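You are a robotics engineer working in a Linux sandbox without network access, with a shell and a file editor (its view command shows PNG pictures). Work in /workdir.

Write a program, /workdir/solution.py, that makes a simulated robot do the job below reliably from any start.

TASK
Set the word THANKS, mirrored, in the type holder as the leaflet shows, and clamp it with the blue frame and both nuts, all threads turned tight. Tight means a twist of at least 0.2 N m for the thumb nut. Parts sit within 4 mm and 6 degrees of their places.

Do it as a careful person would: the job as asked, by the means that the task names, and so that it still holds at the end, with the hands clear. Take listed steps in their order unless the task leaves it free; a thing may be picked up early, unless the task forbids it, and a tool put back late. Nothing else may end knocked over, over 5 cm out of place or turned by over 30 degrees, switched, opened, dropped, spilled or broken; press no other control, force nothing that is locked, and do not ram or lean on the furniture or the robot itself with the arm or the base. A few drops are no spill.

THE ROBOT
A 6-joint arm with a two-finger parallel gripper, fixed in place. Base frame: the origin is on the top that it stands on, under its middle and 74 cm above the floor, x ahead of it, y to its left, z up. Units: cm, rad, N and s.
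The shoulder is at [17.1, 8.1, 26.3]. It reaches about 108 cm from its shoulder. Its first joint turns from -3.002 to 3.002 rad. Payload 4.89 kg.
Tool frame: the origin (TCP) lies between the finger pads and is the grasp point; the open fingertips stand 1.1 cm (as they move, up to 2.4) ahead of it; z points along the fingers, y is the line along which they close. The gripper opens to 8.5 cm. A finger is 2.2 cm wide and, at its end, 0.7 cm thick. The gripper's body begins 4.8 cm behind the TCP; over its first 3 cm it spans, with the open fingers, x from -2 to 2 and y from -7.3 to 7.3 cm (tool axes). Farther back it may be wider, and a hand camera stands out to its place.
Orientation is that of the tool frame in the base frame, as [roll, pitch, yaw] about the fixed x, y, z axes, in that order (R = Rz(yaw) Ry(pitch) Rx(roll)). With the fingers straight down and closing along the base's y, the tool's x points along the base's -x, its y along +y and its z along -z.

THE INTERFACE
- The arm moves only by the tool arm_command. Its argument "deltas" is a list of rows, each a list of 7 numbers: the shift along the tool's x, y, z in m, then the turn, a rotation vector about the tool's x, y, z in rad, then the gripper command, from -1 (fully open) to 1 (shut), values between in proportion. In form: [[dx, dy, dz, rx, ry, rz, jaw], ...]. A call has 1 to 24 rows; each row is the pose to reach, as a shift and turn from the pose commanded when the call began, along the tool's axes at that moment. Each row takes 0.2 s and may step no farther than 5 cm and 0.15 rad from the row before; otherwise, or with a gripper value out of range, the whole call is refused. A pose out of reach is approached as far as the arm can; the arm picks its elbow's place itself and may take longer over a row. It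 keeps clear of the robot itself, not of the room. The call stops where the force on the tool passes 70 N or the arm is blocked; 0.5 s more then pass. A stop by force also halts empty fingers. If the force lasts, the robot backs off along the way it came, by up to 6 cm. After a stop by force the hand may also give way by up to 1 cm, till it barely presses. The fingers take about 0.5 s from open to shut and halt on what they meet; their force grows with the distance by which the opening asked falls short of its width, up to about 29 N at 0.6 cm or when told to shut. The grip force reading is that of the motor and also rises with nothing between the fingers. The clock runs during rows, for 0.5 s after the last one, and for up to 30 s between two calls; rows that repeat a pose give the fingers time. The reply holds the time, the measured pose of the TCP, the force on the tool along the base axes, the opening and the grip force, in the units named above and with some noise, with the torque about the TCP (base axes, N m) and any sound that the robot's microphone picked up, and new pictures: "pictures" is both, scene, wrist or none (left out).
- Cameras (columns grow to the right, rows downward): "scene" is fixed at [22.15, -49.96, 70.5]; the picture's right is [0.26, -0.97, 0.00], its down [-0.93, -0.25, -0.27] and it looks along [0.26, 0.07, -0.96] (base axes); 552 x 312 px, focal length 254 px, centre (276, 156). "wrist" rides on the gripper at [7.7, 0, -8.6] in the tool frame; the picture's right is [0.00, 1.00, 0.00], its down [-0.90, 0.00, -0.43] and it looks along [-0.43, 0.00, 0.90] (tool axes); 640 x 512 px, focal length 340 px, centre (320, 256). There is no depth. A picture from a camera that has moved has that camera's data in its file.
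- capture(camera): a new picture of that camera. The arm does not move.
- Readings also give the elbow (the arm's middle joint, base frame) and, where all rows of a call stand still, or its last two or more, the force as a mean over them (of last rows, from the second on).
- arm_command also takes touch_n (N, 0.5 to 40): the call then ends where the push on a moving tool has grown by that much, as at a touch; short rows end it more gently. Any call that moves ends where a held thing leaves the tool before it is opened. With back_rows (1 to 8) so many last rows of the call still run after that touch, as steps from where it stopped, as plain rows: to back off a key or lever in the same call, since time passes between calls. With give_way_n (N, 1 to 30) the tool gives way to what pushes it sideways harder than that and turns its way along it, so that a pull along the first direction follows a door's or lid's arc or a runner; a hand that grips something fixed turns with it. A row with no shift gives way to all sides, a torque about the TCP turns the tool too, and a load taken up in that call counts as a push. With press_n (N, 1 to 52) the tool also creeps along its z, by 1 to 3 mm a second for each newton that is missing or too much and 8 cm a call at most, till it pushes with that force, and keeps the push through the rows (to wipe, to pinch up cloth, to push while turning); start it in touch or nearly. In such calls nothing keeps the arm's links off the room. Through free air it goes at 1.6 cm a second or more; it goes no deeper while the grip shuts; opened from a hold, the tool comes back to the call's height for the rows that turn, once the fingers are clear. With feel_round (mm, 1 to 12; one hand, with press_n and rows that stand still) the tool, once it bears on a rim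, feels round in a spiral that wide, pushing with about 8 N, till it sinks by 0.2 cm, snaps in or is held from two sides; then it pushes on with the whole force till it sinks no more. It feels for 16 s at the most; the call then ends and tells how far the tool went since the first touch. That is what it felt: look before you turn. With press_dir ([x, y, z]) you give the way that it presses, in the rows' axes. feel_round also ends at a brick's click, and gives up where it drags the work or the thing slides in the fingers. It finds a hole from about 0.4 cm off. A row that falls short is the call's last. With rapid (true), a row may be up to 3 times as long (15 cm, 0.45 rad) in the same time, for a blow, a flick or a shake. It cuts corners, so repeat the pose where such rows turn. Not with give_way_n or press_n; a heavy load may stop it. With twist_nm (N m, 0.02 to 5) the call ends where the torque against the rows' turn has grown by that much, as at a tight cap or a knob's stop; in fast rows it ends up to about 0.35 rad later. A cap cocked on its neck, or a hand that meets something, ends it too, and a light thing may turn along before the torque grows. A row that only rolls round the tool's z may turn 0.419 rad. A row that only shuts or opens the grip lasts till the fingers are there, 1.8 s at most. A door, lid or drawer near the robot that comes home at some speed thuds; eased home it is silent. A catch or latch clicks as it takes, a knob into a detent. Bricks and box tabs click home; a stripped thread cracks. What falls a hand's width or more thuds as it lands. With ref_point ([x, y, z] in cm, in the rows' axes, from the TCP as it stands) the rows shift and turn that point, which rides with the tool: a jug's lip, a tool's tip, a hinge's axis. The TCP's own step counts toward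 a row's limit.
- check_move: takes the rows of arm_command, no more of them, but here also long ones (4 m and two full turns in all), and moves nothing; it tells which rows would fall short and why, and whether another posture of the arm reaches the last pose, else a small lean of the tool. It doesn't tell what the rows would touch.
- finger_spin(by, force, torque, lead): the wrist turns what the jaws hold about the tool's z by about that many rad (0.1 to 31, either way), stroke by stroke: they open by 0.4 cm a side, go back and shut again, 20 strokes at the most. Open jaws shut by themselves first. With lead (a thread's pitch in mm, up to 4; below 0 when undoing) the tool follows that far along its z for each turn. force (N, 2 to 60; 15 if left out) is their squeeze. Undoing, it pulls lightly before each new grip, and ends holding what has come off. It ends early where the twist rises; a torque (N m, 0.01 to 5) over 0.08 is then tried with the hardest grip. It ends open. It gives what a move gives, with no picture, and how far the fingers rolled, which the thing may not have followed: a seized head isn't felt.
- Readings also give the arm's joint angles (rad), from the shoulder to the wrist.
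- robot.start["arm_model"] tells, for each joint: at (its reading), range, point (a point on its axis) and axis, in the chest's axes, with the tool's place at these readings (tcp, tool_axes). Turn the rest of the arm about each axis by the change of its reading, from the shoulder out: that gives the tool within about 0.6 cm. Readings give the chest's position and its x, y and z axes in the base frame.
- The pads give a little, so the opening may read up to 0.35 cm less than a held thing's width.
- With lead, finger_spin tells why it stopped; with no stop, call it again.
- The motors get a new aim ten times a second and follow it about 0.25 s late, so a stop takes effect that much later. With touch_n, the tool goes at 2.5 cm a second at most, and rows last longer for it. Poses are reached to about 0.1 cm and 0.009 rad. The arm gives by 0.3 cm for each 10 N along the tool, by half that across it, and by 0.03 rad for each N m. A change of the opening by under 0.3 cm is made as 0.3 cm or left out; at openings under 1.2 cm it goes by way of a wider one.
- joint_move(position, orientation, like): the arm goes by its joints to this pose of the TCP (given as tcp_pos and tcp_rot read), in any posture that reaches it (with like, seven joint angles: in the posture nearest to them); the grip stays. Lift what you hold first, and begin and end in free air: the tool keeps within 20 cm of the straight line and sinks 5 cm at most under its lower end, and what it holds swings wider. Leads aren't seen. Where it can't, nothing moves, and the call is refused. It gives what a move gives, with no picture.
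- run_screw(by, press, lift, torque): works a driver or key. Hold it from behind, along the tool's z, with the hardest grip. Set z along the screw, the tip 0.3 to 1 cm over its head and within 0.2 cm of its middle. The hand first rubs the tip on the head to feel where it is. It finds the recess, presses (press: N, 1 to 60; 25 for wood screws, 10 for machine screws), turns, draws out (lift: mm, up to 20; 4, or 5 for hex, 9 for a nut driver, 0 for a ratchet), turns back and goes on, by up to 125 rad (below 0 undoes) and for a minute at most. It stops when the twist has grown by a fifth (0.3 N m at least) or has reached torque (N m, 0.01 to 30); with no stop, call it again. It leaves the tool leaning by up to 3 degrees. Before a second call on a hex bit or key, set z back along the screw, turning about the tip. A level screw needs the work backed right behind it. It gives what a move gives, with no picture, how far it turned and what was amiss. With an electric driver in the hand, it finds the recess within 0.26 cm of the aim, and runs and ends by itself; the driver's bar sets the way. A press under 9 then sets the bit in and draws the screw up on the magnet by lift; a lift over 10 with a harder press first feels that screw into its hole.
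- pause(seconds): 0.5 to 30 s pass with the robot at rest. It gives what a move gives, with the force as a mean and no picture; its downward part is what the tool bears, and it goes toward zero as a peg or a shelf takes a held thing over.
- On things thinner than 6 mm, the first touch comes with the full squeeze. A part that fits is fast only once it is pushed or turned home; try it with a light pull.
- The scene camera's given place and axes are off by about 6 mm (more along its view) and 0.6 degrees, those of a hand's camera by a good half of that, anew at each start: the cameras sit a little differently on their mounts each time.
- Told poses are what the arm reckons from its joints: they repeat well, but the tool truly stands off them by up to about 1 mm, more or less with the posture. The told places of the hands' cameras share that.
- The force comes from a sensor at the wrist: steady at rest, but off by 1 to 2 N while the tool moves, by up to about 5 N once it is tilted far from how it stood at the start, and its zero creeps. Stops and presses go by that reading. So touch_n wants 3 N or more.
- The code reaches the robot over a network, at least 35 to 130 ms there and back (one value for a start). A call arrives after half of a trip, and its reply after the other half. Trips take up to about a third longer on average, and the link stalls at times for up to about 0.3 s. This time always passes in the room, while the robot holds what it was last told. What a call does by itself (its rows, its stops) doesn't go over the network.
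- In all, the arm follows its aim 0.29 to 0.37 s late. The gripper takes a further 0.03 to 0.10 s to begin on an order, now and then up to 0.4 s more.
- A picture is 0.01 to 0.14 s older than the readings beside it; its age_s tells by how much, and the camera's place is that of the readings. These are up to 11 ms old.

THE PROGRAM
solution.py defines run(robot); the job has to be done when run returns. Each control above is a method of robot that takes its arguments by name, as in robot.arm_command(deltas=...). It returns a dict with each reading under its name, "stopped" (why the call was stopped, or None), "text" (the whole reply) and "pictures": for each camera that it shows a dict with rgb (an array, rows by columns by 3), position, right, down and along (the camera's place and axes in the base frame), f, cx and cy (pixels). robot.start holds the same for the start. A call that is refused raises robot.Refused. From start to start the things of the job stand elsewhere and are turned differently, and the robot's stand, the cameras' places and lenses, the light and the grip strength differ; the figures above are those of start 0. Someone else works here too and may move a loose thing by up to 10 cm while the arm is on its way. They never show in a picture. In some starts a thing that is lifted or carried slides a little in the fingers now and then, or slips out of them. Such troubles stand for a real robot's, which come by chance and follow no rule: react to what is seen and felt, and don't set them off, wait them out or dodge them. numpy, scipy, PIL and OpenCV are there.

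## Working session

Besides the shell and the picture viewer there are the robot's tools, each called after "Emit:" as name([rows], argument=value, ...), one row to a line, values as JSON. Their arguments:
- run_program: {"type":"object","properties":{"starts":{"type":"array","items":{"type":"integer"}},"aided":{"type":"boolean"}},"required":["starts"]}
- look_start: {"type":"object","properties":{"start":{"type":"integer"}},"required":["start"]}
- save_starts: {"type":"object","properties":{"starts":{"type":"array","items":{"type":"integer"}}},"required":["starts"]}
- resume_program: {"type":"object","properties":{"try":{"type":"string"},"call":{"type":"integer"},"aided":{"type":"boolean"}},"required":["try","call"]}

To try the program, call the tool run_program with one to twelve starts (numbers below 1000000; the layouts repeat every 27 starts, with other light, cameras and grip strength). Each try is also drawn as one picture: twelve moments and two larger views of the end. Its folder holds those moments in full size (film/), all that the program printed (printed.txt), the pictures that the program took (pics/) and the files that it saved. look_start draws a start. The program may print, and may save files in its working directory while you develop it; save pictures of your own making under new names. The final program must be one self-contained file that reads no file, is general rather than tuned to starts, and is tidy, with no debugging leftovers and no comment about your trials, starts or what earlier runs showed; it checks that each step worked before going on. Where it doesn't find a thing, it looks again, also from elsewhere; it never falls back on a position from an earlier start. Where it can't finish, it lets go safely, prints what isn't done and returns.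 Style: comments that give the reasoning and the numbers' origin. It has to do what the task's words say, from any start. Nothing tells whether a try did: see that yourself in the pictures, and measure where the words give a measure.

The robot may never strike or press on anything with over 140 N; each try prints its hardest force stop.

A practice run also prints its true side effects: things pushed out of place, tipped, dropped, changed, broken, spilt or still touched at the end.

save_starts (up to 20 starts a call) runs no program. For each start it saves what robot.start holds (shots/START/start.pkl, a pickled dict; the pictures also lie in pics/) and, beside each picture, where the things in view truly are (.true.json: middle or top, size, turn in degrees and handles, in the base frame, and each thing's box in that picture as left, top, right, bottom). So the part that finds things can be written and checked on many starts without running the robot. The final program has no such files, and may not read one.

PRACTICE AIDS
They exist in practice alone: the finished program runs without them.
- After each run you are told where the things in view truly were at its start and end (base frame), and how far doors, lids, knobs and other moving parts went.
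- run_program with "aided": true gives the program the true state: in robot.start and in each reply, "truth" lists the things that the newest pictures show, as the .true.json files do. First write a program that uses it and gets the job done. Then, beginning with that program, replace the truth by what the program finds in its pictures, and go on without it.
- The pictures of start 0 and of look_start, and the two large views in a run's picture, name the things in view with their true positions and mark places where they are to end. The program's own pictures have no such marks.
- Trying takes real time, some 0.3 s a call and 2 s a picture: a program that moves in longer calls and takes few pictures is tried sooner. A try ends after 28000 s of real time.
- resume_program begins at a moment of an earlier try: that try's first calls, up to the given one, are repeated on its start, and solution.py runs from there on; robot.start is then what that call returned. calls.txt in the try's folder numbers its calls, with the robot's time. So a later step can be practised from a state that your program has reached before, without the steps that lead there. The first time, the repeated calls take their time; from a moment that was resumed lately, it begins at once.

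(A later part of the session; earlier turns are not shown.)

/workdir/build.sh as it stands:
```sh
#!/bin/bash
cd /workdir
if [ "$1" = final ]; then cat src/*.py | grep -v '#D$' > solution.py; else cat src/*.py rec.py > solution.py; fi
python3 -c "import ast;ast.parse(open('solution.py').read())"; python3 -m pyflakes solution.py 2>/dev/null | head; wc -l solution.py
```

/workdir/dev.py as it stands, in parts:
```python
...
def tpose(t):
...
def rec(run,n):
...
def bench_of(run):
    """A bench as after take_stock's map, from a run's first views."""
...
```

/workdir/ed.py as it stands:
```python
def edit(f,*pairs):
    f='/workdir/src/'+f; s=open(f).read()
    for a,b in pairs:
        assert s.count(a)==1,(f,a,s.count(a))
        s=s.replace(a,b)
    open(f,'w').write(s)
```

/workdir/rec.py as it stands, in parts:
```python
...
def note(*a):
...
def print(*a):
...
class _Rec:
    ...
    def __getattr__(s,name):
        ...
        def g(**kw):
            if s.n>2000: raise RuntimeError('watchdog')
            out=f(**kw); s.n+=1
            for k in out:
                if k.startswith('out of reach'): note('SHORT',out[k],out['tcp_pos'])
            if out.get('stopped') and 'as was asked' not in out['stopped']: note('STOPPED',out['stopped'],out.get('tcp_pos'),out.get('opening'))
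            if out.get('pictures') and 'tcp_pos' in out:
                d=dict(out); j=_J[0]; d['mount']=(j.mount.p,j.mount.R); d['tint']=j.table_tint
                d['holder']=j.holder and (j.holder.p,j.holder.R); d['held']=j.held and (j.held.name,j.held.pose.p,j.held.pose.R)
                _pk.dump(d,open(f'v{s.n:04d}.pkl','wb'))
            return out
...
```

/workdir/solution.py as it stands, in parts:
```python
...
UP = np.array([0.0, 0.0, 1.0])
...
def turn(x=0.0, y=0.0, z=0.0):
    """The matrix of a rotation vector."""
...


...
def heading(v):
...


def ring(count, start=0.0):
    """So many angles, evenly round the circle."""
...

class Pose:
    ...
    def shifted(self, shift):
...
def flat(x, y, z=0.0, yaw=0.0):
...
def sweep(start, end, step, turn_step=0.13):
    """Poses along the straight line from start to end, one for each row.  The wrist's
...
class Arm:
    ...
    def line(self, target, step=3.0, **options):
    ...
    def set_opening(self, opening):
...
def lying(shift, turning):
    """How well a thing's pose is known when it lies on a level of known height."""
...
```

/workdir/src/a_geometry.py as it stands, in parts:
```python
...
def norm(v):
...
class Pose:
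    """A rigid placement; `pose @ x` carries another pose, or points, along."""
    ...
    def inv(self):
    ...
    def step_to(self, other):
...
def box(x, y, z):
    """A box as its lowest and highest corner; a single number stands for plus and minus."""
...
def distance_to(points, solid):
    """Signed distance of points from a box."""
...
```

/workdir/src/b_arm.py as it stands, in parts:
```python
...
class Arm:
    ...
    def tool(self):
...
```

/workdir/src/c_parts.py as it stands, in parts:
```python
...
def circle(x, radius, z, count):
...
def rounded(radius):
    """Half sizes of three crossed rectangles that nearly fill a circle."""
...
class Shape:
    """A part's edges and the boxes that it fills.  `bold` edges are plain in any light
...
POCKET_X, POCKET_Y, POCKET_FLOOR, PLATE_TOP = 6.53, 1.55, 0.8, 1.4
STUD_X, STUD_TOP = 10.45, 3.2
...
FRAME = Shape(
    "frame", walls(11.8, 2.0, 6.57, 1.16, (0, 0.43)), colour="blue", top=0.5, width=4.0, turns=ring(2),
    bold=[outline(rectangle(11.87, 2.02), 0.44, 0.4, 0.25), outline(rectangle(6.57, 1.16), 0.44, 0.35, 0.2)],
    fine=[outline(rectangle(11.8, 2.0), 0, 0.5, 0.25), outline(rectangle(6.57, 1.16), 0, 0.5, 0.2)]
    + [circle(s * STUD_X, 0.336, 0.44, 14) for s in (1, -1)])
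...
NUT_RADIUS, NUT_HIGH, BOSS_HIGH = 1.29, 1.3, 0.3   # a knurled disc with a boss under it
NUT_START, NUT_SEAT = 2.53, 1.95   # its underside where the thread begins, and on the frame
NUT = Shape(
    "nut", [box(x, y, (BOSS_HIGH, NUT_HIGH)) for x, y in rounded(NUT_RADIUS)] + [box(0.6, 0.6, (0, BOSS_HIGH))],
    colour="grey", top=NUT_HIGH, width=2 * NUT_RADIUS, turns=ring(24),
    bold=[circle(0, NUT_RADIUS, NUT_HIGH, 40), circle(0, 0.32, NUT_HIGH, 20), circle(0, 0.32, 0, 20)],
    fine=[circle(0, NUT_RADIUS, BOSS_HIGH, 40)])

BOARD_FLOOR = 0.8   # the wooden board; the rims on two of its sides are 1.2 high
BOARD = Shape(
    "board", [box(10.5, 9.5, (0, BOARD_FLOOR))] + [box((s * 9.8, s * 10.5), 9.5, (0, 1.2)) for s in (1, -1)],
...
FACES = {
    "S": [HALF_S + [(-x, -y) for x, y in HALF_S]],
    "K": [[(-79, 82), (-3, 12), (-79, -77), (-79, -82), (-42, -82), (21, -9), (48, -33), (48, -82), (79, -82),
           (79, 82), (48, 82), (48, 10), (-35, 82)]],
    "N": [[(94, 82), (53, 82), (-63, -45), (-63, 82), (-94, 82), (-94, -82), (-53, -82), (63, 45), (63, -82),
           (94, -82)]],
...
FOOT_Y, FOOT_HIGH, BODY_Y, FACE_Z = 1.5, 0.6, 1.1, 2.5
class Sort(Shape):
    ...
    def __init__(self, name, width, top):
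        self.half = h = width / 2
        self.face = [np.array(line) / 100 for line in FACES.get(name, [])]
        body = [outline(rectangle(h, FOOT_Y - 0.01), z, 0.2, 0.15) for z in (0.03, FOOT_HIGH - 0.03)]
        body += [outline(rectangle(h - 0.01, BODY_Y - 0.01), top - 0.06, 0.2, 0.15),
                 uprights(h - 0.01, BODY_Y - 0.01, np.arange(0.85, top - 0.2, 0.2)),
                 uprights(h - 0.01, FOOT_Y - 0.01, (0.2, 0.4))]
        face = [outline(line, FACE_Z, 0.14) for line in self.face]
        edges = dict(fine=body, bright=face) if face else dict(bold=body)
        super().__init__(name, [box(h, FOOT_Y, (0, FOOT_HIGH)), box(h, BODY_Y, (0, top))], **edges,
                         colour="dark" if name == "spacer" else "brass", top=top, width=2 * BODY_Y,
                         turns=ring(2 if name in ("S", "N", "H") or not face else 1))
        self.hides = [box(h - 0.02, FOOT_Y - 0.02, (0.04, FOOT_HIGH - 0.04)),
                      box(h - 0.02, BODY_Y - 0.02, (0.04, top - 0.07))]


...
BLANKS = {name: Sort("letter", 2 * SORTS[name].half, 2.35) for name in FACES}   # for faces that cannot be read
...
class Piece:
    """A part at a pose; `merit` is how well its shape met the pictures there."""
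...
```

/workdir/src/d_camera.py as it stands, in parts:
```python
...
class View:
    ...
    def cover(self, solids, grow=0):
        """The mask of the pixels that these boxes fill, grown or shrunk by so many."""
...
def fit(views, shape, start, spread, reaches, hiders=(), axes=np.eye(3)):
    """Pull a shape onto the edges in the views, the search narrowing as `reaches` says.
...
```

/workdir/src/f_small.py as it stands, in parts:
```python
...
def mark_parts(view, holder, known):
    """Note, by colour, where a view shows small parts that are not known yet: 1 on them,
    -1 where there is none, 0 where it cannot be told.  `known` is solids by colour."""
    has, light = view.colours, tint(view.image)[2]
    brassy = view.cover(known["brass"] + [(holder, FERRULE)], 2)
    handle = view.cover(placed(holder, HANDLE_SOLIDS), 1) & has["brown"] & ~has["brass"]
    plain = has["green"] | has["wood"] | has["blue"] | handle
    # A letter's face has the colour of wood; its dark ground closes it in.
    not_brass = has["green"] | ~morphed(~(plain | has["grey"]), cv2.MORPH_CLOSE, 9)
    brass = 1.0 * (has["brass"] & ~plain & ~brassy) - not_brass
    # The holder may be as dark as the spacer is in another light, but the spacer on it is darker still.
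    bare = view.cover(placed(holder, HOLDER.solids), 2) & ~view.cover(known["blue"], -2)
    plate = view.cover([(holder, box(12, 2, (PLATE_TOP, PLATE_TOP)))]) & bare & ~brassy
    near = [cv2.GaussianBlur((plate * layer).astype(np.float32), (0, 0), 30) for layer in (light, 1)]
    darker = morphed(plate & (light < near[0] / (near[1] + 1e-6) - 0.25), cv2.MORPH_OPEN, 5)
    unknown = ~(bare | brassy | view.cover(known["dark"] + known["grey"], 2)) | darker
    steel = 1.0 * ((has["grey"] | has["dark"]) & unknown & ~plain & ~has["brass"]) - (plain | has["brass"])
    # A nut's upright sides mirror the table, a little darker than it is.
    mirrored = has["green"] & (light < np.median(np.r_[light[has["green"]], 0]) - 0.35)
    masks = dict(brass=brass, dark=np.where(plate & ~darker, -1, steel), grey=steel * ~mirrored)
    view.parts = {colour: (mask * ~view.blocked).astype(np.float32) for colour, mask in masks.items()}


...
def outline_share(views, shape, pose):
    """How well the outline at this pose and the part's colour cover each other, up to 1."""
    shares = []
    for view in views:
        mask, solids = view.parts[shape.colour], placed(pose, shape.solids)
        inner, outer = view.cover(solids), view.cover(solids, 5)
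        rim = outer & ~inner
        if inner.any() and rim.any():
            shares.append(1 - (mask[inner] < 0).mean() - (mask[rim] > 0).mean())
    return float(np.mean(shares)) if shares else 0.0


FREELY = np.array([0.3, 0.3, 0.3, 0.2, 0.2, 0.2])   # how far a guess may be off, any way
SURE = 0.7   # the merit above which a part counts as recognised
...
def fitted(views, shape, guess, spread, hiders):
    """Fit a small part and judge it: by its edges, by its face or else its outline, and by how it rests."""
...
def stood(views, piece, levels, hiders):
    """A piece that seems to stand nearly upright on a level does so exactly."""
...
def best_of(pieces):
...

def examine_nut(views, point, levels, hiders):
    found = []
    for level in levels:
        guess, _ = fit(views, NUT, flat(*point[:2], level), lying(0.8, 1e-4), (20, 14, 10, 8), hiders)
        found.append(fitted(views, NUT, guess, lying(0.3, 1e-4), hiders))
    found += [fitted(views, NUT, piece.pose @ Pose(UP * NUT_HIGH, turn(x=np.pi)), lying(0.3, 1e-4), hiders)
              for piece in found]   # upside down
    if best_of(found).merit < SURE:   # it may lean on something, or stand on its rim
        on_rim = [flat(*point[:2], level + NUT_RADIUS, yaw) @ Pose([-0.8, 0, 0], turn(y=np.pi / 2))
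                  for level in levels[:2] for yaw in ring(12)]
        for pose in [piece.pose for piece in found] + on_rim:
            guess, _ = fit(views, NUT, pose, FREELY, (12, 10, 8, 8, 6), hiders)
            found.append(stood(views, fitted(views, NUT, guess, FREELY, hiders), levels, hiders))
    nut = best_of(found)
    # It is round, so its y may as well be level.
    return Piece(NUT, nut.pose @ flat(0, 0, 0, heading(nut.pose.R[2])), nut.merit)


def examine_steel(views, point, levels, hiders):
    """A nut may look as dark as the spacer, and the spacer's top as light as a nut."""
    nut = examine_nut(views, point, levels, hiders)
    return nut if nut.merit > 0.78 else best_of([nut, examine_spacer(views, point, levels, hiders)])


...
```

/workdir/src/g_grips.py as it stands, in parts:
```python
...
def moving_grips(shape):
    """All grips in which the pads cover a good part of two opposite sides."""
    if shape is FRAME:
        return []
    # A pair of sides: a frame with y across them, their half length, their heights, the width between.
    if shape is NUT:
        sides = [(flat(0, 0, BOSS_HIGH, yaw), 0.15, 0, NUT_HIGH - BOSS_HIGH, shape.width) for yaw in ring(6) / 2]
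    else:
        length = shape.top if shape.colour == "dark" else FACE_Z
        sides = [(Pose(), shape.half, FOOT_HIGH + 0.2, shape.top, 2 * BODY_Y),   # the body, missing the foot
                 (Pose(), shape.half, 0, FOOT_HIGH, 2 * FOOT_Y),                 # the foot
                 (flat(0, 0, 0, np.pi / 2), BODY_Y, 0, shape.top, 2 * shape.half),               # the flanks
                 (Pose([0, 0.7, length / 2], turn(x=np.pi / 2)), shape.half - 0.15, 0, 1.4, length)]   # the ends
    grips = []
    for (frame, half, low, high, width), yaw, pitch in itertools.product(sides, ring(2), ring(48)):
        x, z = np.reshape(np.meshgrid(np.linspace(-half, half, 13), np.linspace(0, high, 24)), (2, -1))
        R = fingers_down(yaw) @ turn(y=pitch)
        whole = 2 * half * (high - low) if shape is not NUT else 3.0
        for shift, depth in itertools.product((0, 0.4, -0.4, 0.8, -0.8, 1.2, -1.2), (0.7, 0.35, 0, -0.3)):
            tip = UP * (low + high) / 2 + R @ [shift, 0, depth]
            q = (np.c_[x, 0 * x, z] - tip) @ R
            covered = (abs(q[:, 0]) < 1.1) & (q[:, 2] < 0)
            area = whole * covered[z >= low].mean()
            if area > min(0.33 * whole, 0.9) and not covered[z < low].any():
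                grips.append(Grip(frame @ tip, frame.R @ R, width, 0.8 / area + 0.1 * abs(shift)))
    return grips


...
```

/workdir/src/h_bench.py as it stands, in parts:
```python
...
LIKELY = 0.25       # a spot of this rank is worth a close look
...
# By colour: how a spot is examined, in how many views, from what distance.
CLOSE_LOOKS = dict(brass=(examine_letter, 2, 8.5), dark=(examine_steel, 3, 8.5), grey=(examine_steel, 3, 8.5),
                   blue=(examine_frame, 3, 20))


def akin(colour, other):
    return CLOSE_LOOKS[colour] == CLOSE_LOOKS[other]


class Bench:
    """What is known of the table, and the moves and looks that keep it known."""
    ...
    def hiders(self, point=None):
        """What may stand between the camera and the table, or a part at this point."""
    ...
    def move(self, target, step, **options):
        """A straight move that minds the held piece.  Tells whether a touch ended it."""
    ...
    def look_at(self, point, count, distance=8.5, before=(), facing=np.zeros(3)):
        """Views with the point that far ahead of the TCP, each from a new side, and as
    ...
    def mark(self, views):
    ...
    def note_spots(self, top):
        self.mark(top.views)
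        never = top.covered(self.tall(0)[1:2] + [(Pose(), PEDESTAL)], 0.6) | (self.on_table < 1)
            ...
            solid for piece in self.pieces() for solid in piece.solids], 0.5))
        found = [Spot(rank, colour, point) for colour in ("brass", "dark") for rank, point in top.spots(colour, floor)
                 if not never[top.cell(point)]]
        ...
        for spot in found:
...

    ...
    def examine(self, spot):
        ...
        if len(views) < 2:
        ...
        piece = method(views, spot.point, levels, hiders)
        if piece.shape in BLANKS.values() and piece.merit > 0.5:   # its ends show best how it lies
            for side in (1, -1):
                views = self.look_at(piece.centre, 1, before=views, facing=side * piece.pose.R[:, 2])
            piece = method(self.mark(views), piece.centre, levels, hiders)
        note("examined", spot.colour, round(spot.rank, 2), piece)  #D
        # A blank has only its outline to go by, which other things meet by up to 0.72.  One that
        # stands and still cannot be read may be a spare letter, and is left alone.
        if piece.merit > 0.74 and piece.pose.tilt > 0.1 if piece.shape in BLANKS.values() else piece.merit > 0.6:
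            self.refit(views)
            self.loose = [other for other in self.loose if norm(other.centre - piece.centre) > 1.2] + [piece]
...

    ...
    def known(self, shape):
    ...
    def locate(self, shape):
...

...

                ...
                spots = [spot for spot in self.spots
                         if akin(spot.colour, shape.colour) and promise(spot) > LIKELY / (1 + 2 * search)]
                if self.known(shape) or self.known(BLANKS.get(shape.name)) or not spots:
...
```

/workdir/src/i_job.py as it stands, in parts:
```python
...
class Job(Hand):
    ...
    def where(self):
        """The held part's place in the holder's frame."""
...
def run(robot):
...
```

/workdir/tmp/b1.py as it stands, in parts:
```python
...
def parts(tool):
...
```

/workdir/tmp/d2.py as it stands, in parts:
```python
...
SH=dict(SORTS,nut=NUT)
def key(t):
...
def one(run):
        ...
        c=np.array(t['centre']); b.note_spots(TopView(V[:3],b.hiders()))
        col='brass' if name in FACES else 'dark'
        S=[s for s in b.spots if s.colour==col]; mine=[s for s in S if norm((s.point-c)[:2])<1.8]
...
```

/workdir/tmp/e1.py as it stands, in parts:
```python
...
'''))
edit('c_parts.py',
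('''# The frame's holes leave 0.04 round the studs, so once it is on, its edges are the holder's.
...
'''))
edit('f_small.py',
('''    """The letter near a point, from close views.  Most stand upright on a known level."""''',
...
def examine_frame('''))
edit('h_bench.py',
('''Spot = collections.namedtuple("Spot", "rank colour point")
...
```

```bash
cd /workdir && cat > /tmp/e.py <<'EOF'
exec(open('ed.py').read())
edit('h_bench.py',("""        if piece.shape in BLANKS.values() and piece.merit > 0.5:   # its ends show best how it lies
            for side in (1, -1):
                views = self.look_at(piece.centre, 1, before=views, facing=side * piece.pose.R[:, 2])
            piece = method(self.mark(views), piece.centre, levels, hiders)
""","""        is_blank = piece.shape in BLANKS.values()
        if (is_blank or piece.merit < SURE) and (piece.merit > 0.5 or spot.rank > LIKELY):
            point = piece.centre if piece.merit > 0.5 else spot.point
            for side in (1, -1):   # its ends show best how it lies
                views = self.look_at(point, 1, distance, views, side * piece.pose.R[:, 2])
            piece = method(self.mark(views), point, levels, hiders)
"""),
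("""        # A blank has only its outline to go by, which other things meet by up to 0.72.  One that
        # stands and still cannot be read may be a spare letter, and is left alone.
        if piece.merit > 0.74 and piece.pose.tilt > 0.1 if piece.shape in BLANKS.values() else piece.merit > 0.6:
""","""        # A letter that stands and still cannot be read may be a spare one, and is left alone.
        if piece.merit > 0.62 and not (piece.shape in BLANKS.values() and piece.pose.tilt < 0.1):
"""),
("""CLOSE_LOOKS = dict(brass=(examine_letter, 2, 8.5), dark=(examine_steel, 3, 8.5), grey=(examine_steel, 3, 8.5),
                   blue=(examine_frame, 3, 20))


def akin(colour, other):
    return CLOSE_LOOKS[colour] == CLOSE_LOOKS[other]
""","""CLOSE_LOOKS = dict(brass=(examine_letter, 2, 8.5), steel=(examine_steel, 3, 8.5), blue=(examine_frame, 3, 20))
"""),
('for colour in ("brass", "dark") for rank','for colour in ("brass", "steel") for rank'),
("if akin(spot.colour, shape.colour) and","if spot.colour == shape.colour and"))
edit('c_parts.py',('colour="grey"','colour="steel"'),('colour="dark" if name','colour="steel" if name'))
edit('g_grips.py',('length = shape.top if shape.colour == "dark" else FACE_Z','length = FACE_Z if shape.colour == "brass" else shape.top'))
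edit('f_small.py',('view.cover(known["dark"] + known["grey"], 2)','view.cover(known["steel"], 2)'),
("dict(brass=brass, dark=np.where(plate & ~darker, -1, steel), grey=steel * ~mirrored)","dict(brass=brass, steel=np.where(plate & ~darker, -1, steel), nut=steel * ~mirrored)"),
("view.parts[shape.colour], placed",'view.parts["nut" if shape is NUT else shape.colour], placed'))
EOF
python3 /tmp/e.py; ./build.sh; sed -i "s/else 'dark'/else 'steel'/" tmp/d2.py
cat > tmp/d3.py <<'EOF'
"""offline: redo the examinations of a batch; junk only, or steel only"""
import sys,re; sys.path.insert(0,'/workdir'); sys.path.insert(0,'/workdir/tmp')
from dev import *
from d2 import key,SH
from multiprocessing import Pool
mode=sys.argv[2]
def one(run):
    out=[]
    try: b=bench_of(run)
    except Exception as e: return out
    fs=sorted(int(f[-8:-4]) for f in glob.glob(run+'/v*.pkl')); prev=0; seen=[]
    for l in open(run+'/notes.txt'):
        w=l.split()
        if not w or not w[0].isdigit(): continue
        n=int(w[0])
        if w[1]=='examined' and w[2]!='blue':
            col='brass' if w[2]=='brass' else 'steel'
            V=[rec(run,k) for k in fs if prev<k<=n]; V=[v for v in V if (v.tool@[0.475,0,8.5])[2]<5][-4:]
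            if len(V)>=2:
                p=V[0].tool@[0.475,0,8.5]
                T={(key(t),round(t['centre'][0])):t for v in V for t in v.d['truth'] if key(t) in SH}
                mine=[t for t in T.values() if norm(np.array(t['centre'])-p)<2.5 and (key(t) in FACES)==(col=='brass')]
                if (mode=='junk' and not mine and all(norm(p-s)>3 for s in seen)) or (mode=='steel' and mine and col=='steel'):
                    seen.append(p)
                    b.holder=V[0].holder; b.loose=[q for q in b.loose if q.shape is FRAME]+[Piece(SH[key(o)],tpose(o),1) for o in T.values() if o not in mine and not o.get('tilt')]
                    levels=[0.0,BOARD_FLOOR]+([PLATE_TOP,NUT_SEAT] if distance_to(b.holder.inv()@p,box(12.5,3,9))<0 else [])
                    r=CLOSE_LOOKS[col][0](b.mark(V),p,levels,b.hiders(p))
                    out.append(f"{run[5:]} {n} {np.round(p,0)} was {w[4][:6]} {w[-1]} now {r.name} {r.merit:.2f} t{np.degrees(r.pose.tilt):.0f}"+(f" true {key(mine[0])} t{mine[0].get('tilt',0)} err {norm(r.centre-mine[0]['centre']):.2f}" if mine else ''))
        prev=n
    return out
if __name__=='__main__':
    cv2.setNumThreads(1)
    with Pool(2) as p:
        for o in p.imap(one,sorted(glob.glob(f'runs/{sys.argv[1]}*'))):
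            for l in o: print(l,flush=True)
EOF
OMP_NUM_THREADS=1 timeout 560 python3 tmp/d3.py '02[23]' junk | sort -k10 -r | awk '{print}' > tmp/junk.txt; wc -l tmp/junk.txt; awk '{print $(NF-1),$0}' tmp/junk.txt | sort -r | head -14
```

```text
1985 solution.py
70 tmp/junk.txt
0.90 023_start15 553 [ 41. -21.   1.] was nut@(4 m0.87 now nut 0.90 t0
0.89 022_start14 342 [ 49. -53.   1.] was nut@(4 m0.87 now nut 0.89 t0
0.61 023_start21 844 [ 24. -66.   1.] was spacer m0.58 now nut 0.61 t168
0.58 023_start21 498 [ 26. -44.   1.] was spacer m0.61 now nut 0.58 t180
0.57 023_start21 522 [ 29. -44.   1.] was spacer m0.49 now nut 0.57 t0
0.53 023_start21 850 [ 28. -66.   1.] was spacer m0.63 now nut 0.53 t0
0.52 023_start6 58 [27. 11.  2.] was letter m0.66 now letter 0.52 t7
0.51 023_start21 673 [26. 18.  1.] was spacer m0.55 now nut 0.51 t122
0.51 023_start20 206 [32.  1.  2.] was letter m0.57 now letter 0.51 t179
0.46 023_start6 434 [  6. -41.   1.] was spacer m0.68 now nut 0.46 t101
0.46 023_start20 584 [ 48. -46.   1.] was spacer m0.43 now nut 0.46 t77
0.42 023_start7 695 [ 14. -36.   1.] was spacer m0.62 now nut 0.42 t134
0.42 022_start18 144 [26. 11.  2.] was letter m0.68 now letter 0.42 t71
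0.41 023_start21 869 [ 28. -36.   1.] was spacer m0.49 now nut 0.41 t114
```

```bash
cd /workdir && OMP_NUM_THREADS=1 timeout 560 python3 tmp/d3.py '0[12][29]' steel | awk '{$3="";print}' | sed 's/\[.*\]//; s/ [-0-9. ]*\]//' | cut -c1-110
```

```text
multiprocessing.pool.RemoteTraceback: 
"""
Traceback (most recent call last):
  File "/workdir/tmp/d3.py", line 21, in one
    T={(key(t),round(t['centre'][0])):t for v in V for t in v.d['truth'] if key(t) in SH}
                                                            ~~~^^^^^^^^^
KeyError: 'truth'
"""

The above exception was the direct cause of the following exception:

Traceback (most recent call last):
  File "/workdir/tmp/d3.py", line 34, in <module>
    for o in p.imap(one,sorted(glob.glob(f'runs/{sys.argv[1]}*'))):
             ~~~~~~^^^^^^^^^^^^^^^^^^^^^^^^^^^^^^^^^^^^^^^^^^^^^^^
KeyError: 'truth'
```

```bash
cd /workdir && OMP_NUM_THREADS=1 timeout 560 python3 tmp/d3.py '022' steel | sed 's/\[.*\]//' | cut -c1-110
cat > tmp/n1.py <<'EOF'
import sys; sys.path.insert(0,'/workdir')
from dev import *
for run in sorted(glob.glob('runs/022*')):
    for l in open(run+'/notes.txt'):
        w=l.split()
        if len(w)>3 and (w[1:3]==['held','nut'] or w[1]=='nut' or w[1:3]==['hover','nut']):
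            v=rec(run,int(w[0]))
            if w[1]=='held':
                old=Shape('nut',[],bold=[circle(0, NUT_RADIUS, NUT_HIGH, 40), circle(0, 0.32, NUT_HIGH, 20)])
                sp=np.array([0.3, 0.1, 0.15, 0.02, 0.1, 0.02])
                a=fit([v],old,v.held.pose,sp,(6,4,3,2),(),v.tool.R); b=fit([v],NUT,v.held.pose,sp,(6,4,3,2),(),v.tool.R)
                print('held',round(a[1],2),round(b[1],2),np.round(a[0].step_to(b[0])*[1,1,1,57,57,57],2),end=' | ')
            elif w[1]=='nut':
                x=np.sign((v.holder.inv()@v.tool.p)[0])*STUD_X; place=v.holder@Pose([x,0,NUT_SEAT])
                p,m=fit([v],NUT,place,[0.05,0.05,0.4,1e-4,1e-4,1e-4],(10,8,6,4,3,2)); print('stud',w[2],round(m,2),w[5],round(p.p[2]-NUT_SEAT,2))
EOF
python3 tmp/n1.py
```

```text
022_start12 419  was nut@(4 m0.79 now nut 0.83 t0 true nut t0 err 0.09
022_start12 425  was nut@(3 m0.73 now nut 0.74 t0 true nut t0 err 0.06
022_start12 431  was spacer m0.72 now spacer 0.72 t0 true spacer t0 err 0.11
022_start13 44  was spacer m0.68 now spacer 0.68 t0 true spacer t0 err 0.09
022_start13 469  was nut@(4 m0.82 now nut 0.86 t0 true nut t0 err 0.12
022_start13 507  was nut@(2 m0.90 now nut 0.75 t0 true nut t0 err 0.11
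022_start14 336  was nut@(4 m0.87 now nut 0.93 t0 true nut t0 err 0.07
022_start14 348  was spacer m0.70 now spacer 0.70 t0 true spacer t0 err 0.09
022_start17 299  was nut@(3 m0.89 now nut 0.88 t0 true nut t0 err 0.10
022_start17 307  was nut@(1 m0.85 now nut 0.82 t0 true nut t0 err 0.06
022_start17 314  was spacer m0.74 now spacer 0.74 t0 true spacer t0 err 0.10
022_start18 59  was spacer m0.75 now spacer 0.75 t0 true spacer t0 err 0.11
022_start18 361  was spacer m0.76 now spacer 0.76 t179 true spacer t180 err 0.12
022_start18 424  was spacer m0.74 now spacer 0.74 t0 true spacer t0 err 0.07
022_start18 519  was nut@(3 m0.80 now nut 0.80 t0 true nut t0 err 0.09
022_start18 557  was nut@(2 m0.87 now nut 0.81 t0 true nut t0 err 0.07
022_start26 240  was spacer m0.73 now spacer 0.73 t0 true spacer t0 err 0.07
022_start26 386  was nut@(4 m0.85 now nut 0.88 t0 true nut t0 err 0.07
022_start26 424  was nut@(4 m0.87 now nut 0.89 t0 true nut t0 err 0.07
022_start9 321  was nut@(4 m0.81 now nut 0.85 t0 true nut t0 err 0.07
022_start9 365  was nut@(4 m0.81 now nut 0.86 t0 true nut t0 err 0.06
022_start9 371  was spacer m0.72 now spacer 0.72 t0 true spacer t0 err 0.07
held 0.91 0.91 [ 0.   -0.03 -0.03 -0.37 -0.02 -0.  ] | held 0.9 0.9 [-0.   -0.01 -0.01 -0.13  0.01 -0.  ] | held 0.83 0.83 [ 0.02  0.02  0.02  0.16 -0.2  -0.01] | held 0.87 0.87 [ 0.01  0.01  0.01  0.13 -0.11 -0.  ] | held 0.87 0.85 [ 0.02  0.02  0.02  0.19 -0.17 -0.01] | stud 0.93 0.93 0.01 0.07
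stud 0.94 0.95 0.08 0.09
held 0.83 0.82 [-0.01  0.02  0.02  0.24  0.26  0.  ] | held 0.83 0.83 [-0.    0.01  0.01  0.07  0.06  0.  ] | held 0.89 0.88 [ 0.   -0.04 -0.04 -0.49 -0.13  0.  ] | held 0.87 0.87 [ 0.   -0.02 -0.02 -0.27 -0.03  0.  ] | stud 0.92 0.93 -0.06 -0.16
stud 0.89 0.93 0.01 -0.09
held 0.91 0.92 [ 0.   -0.02 -0.02 -0.22 -0.01 -0.  ] | held 0.92 0.92 [ 0.    0.    0.    0.01 -0.04  0.  ] | held 0.92 0.92 [ 0.01 -0.   -0.    0.   -0.16  0.  ] | held 0.91 0.91 [ 0.   -0.   -0.   -0.05 -0.08  0.  ] | held 0.9 0.9 [ 0.    0.01  0.01  0.16 -0.11 -0.  ] | stud 0.91 0.91 0.00 -0.02
stud 0.91 0.9 -0.00 -0.02
held 0.91 0.91 [-0.   -0.03 -0.02 -0.29 -0.   -0.  ] | held 0.9 0.9 [-0.   -0.01 -0.01 -0.08  0.05 -0.  ] | held 0.83 0.87 [-0.01 -0.09 -0.08 -0.84  0.18 -0.  ] | held 0.88 0.9 [-0.01 -0.07 -0.07 -0.68  0.13 -0.  ] | held 0.89 0.91 [-0.01 -0.07 -0.07 -0.72  0.08 -0.  ] | stud 0.9 0.89 -0.05 -0.05
stud 0.95 0.92 0.02 -0.04
held 0.87 0.87 [ 0.    0.    0.01  0.02 -0.06  0.  ] | held 0.86 0.87 [-0.   -0.   -0.   -0.05  0.01  0.  ] | held 0.82 0.82 [ 0.    0.01  0.01  0.18 -0.04 -0.  ] | held 0.82 0.82 [ 0.    0.01  0.01  0.1  -0.07 -0.  ] | stud 0.94 0.94 -0.12 -0.18
stud 0.93 0.95 0.02 -0.05
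held 0.87 0.88 [ 0.   -0.04 -0.04 -0.36 -0.   -0.  ] | held 0.84 0.85 [-0.   -0.01 -0.01 -0.11  0.03 -0.  ] | held 0.84 0.84 [-0.   -0.03 -0.03 -0.3   0.07  0.  ] | held 0.84 0.84 [ 0.    0.01  0.01  0.05 -0.15 -0.  ] | stud 0.91 0.88 -0.00 -0.21
stud 0.94 0.94 0.04 -0.02
stud 0.94 0.94 0.02 -0.02
```

```bash
cd /workdir && cat > /tmp/e.py <<'EOF'
exec(open('ed.py').read())
s=open('src/c_parts.py').read()
a=s.index('NUT = Shape('); b=s.index('BOARD_FLOOR = 0.8')
s=s[:a]+'''NUT = Shape(
    "nut", [box(x, y, (BOSS_HIGH, NUT_HIGH)) for x, y in rounded(NUT_RADIUS)] + [box(0.6, 0.6, (0, BOSS_HIGH))],
    colour="steel", top=NUT_HIGH, width=2 * NUT_RADIUS, turns=ring(24),
    bold=[circle(0, NUT_RADIUS, NUT_HIGH, 40), circle(0, 0.32, NUT_HIGH, 20), circle(0, 0.32, 0, 20)])
# The disc's lower edge is dim on a nut that stands upright, but shows one that has tumbled.
WHOLE_NUT = Shape("nut", NUT.solids, bold=[NUT.edges], fine=[circle(0, NUT_RADIUS, BOSS_HIGH, 40)], top=NUT_HIGH)

'''+s[b:]
open('src/c_parts.py','w').write(s)
s=open('src/f_small.py').read()
a=s.index('def examine_nut('); b=s.index('def examine_steel')
s=s[:a]+'''def examine_nut(views, point, levels, hiders):
    upright = [fit(views, NUT, flat(*point[:2], level), lying(0.8, 1e-4), (20, 14, 10, 8), hiders)[0] for level in levels]
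    found = [fitted(views, NUT, pose, lying(0.3, 1e-4), hiders) for pose in upright]
    found += [fitted(views, WHOLE_NUT, pose @ Pose(UP * NUT_HIGH, turn(x=np.pi)), lying(0.3, 1e-4), hiders)
              for pose in upright]   # upside down
    if best_of(found).merit < SURE:   # it may lean on something, or stand on its rim
        on_rim = [flat(*point[:2], level + NUT_RADIUS, yaw) @ Pose([-0.8, 0, 0], turn(y=np.pi / 2))
                  for level in levels[:2] for yaw in ring(12)]
        for pose in [piece.pose for piece in found] + on_rim:
            guess, _ = fit(views, NUT, pose, FREELY, (12, 10, 8, 8, 6), hiders)
            found.append(stood(views, fitted(views, WHOLE_NUT, guess, FREELY, hiders), levels, hiders))
    nut = best_of(found)
    return Piece(NUT, nut.pose @ flat(0, 0, 0, heading(nut.pose.R[2])), nut.merit)   # turned till its y is level


'''+s[b:]
open('src/f_small.py','w').write(s)
edit('f_small.py',('view.parts["nut" if shape is NUT else shape.colour]','view.parts["nut" if shape.name == "nut" else shape.colour]'))
edit('h_bench.py',("if piece.merit > 0.62 and not","if piece.merit > 0.64 and not"))
EOF
python3 /tmp/e.py
cat > inj.py <<'EOF'

# ---- practice only: let carried pieces fall near the holder
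_go=Bench.go; _dropped=set(); _lot=[None]; P_DROP=0.75; FAR=11
def _dropping(self,target):
    if _lot[0] is None and self.holder: _lot[0]=np.random.default_rng(int(abs(self.holder.p[0]*1000+self.holder.p[1]*77)))
    import inspect
    caller=inspect.stack()[1].function
    tag=self.held and (self.held.name,len(self.set))
    if self.held and caller in ('set_sort','set_frame','set_nut') and tag not in _dropped:
        _dropped.add(tag)
        if _lot[0].random()<P_DROP:
            d=_lot[0].uniform(0,FAR); a=_lot[0].uniform(0,6.3)
            way=sweep(self.arm.tool,target,0.5)
            near=[p for p in way if norm(p.p-target.p)<=d+0.5]
            via=near[0] if self.held.name!='spacer' else target.shifted([0.4*d*np.cos(a),0.4*d*np.sin(a),0])
            _go(self,via)
            note('X DROP',self.held.name,(self.holder.inv()@self.arm.tool@self.held.pose).p)
            self.arm.set_opening(self.arm.opening+1.0); self.arm.line(self.arm.tool.shifted(UP*1.5)); self.arm.set_opening(0)
            self.move(self.arm.tool.shifted(UP*0.2),1)
    _go(self,target)
Bench.go=_dropping
EOF
python3 - <<'EOF'
s=open('/workdir/rec.py').read()
if "d['state']" not in s:
    s=s.replace("                _pk.dump(d,","                P=lambda q:q and (q.p,q.R); L=lambda ps:[(q.name,getattr(q.shape,'half',0),q.pose.p,q.pose.R) for q in ps]\n                d['state']=dict(loose=L(j.loose),set=L(j.set),board=P(j.board),leaflet=P(j.leaflet),frame_rest=P(j.frame_rest))\n                _pk.dump(d,")
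    open('/workdir/rec.py','w').write(s)
EOF
./build.sh; cat inj.py >> solution.py
```

```text
1985 solution.py
```

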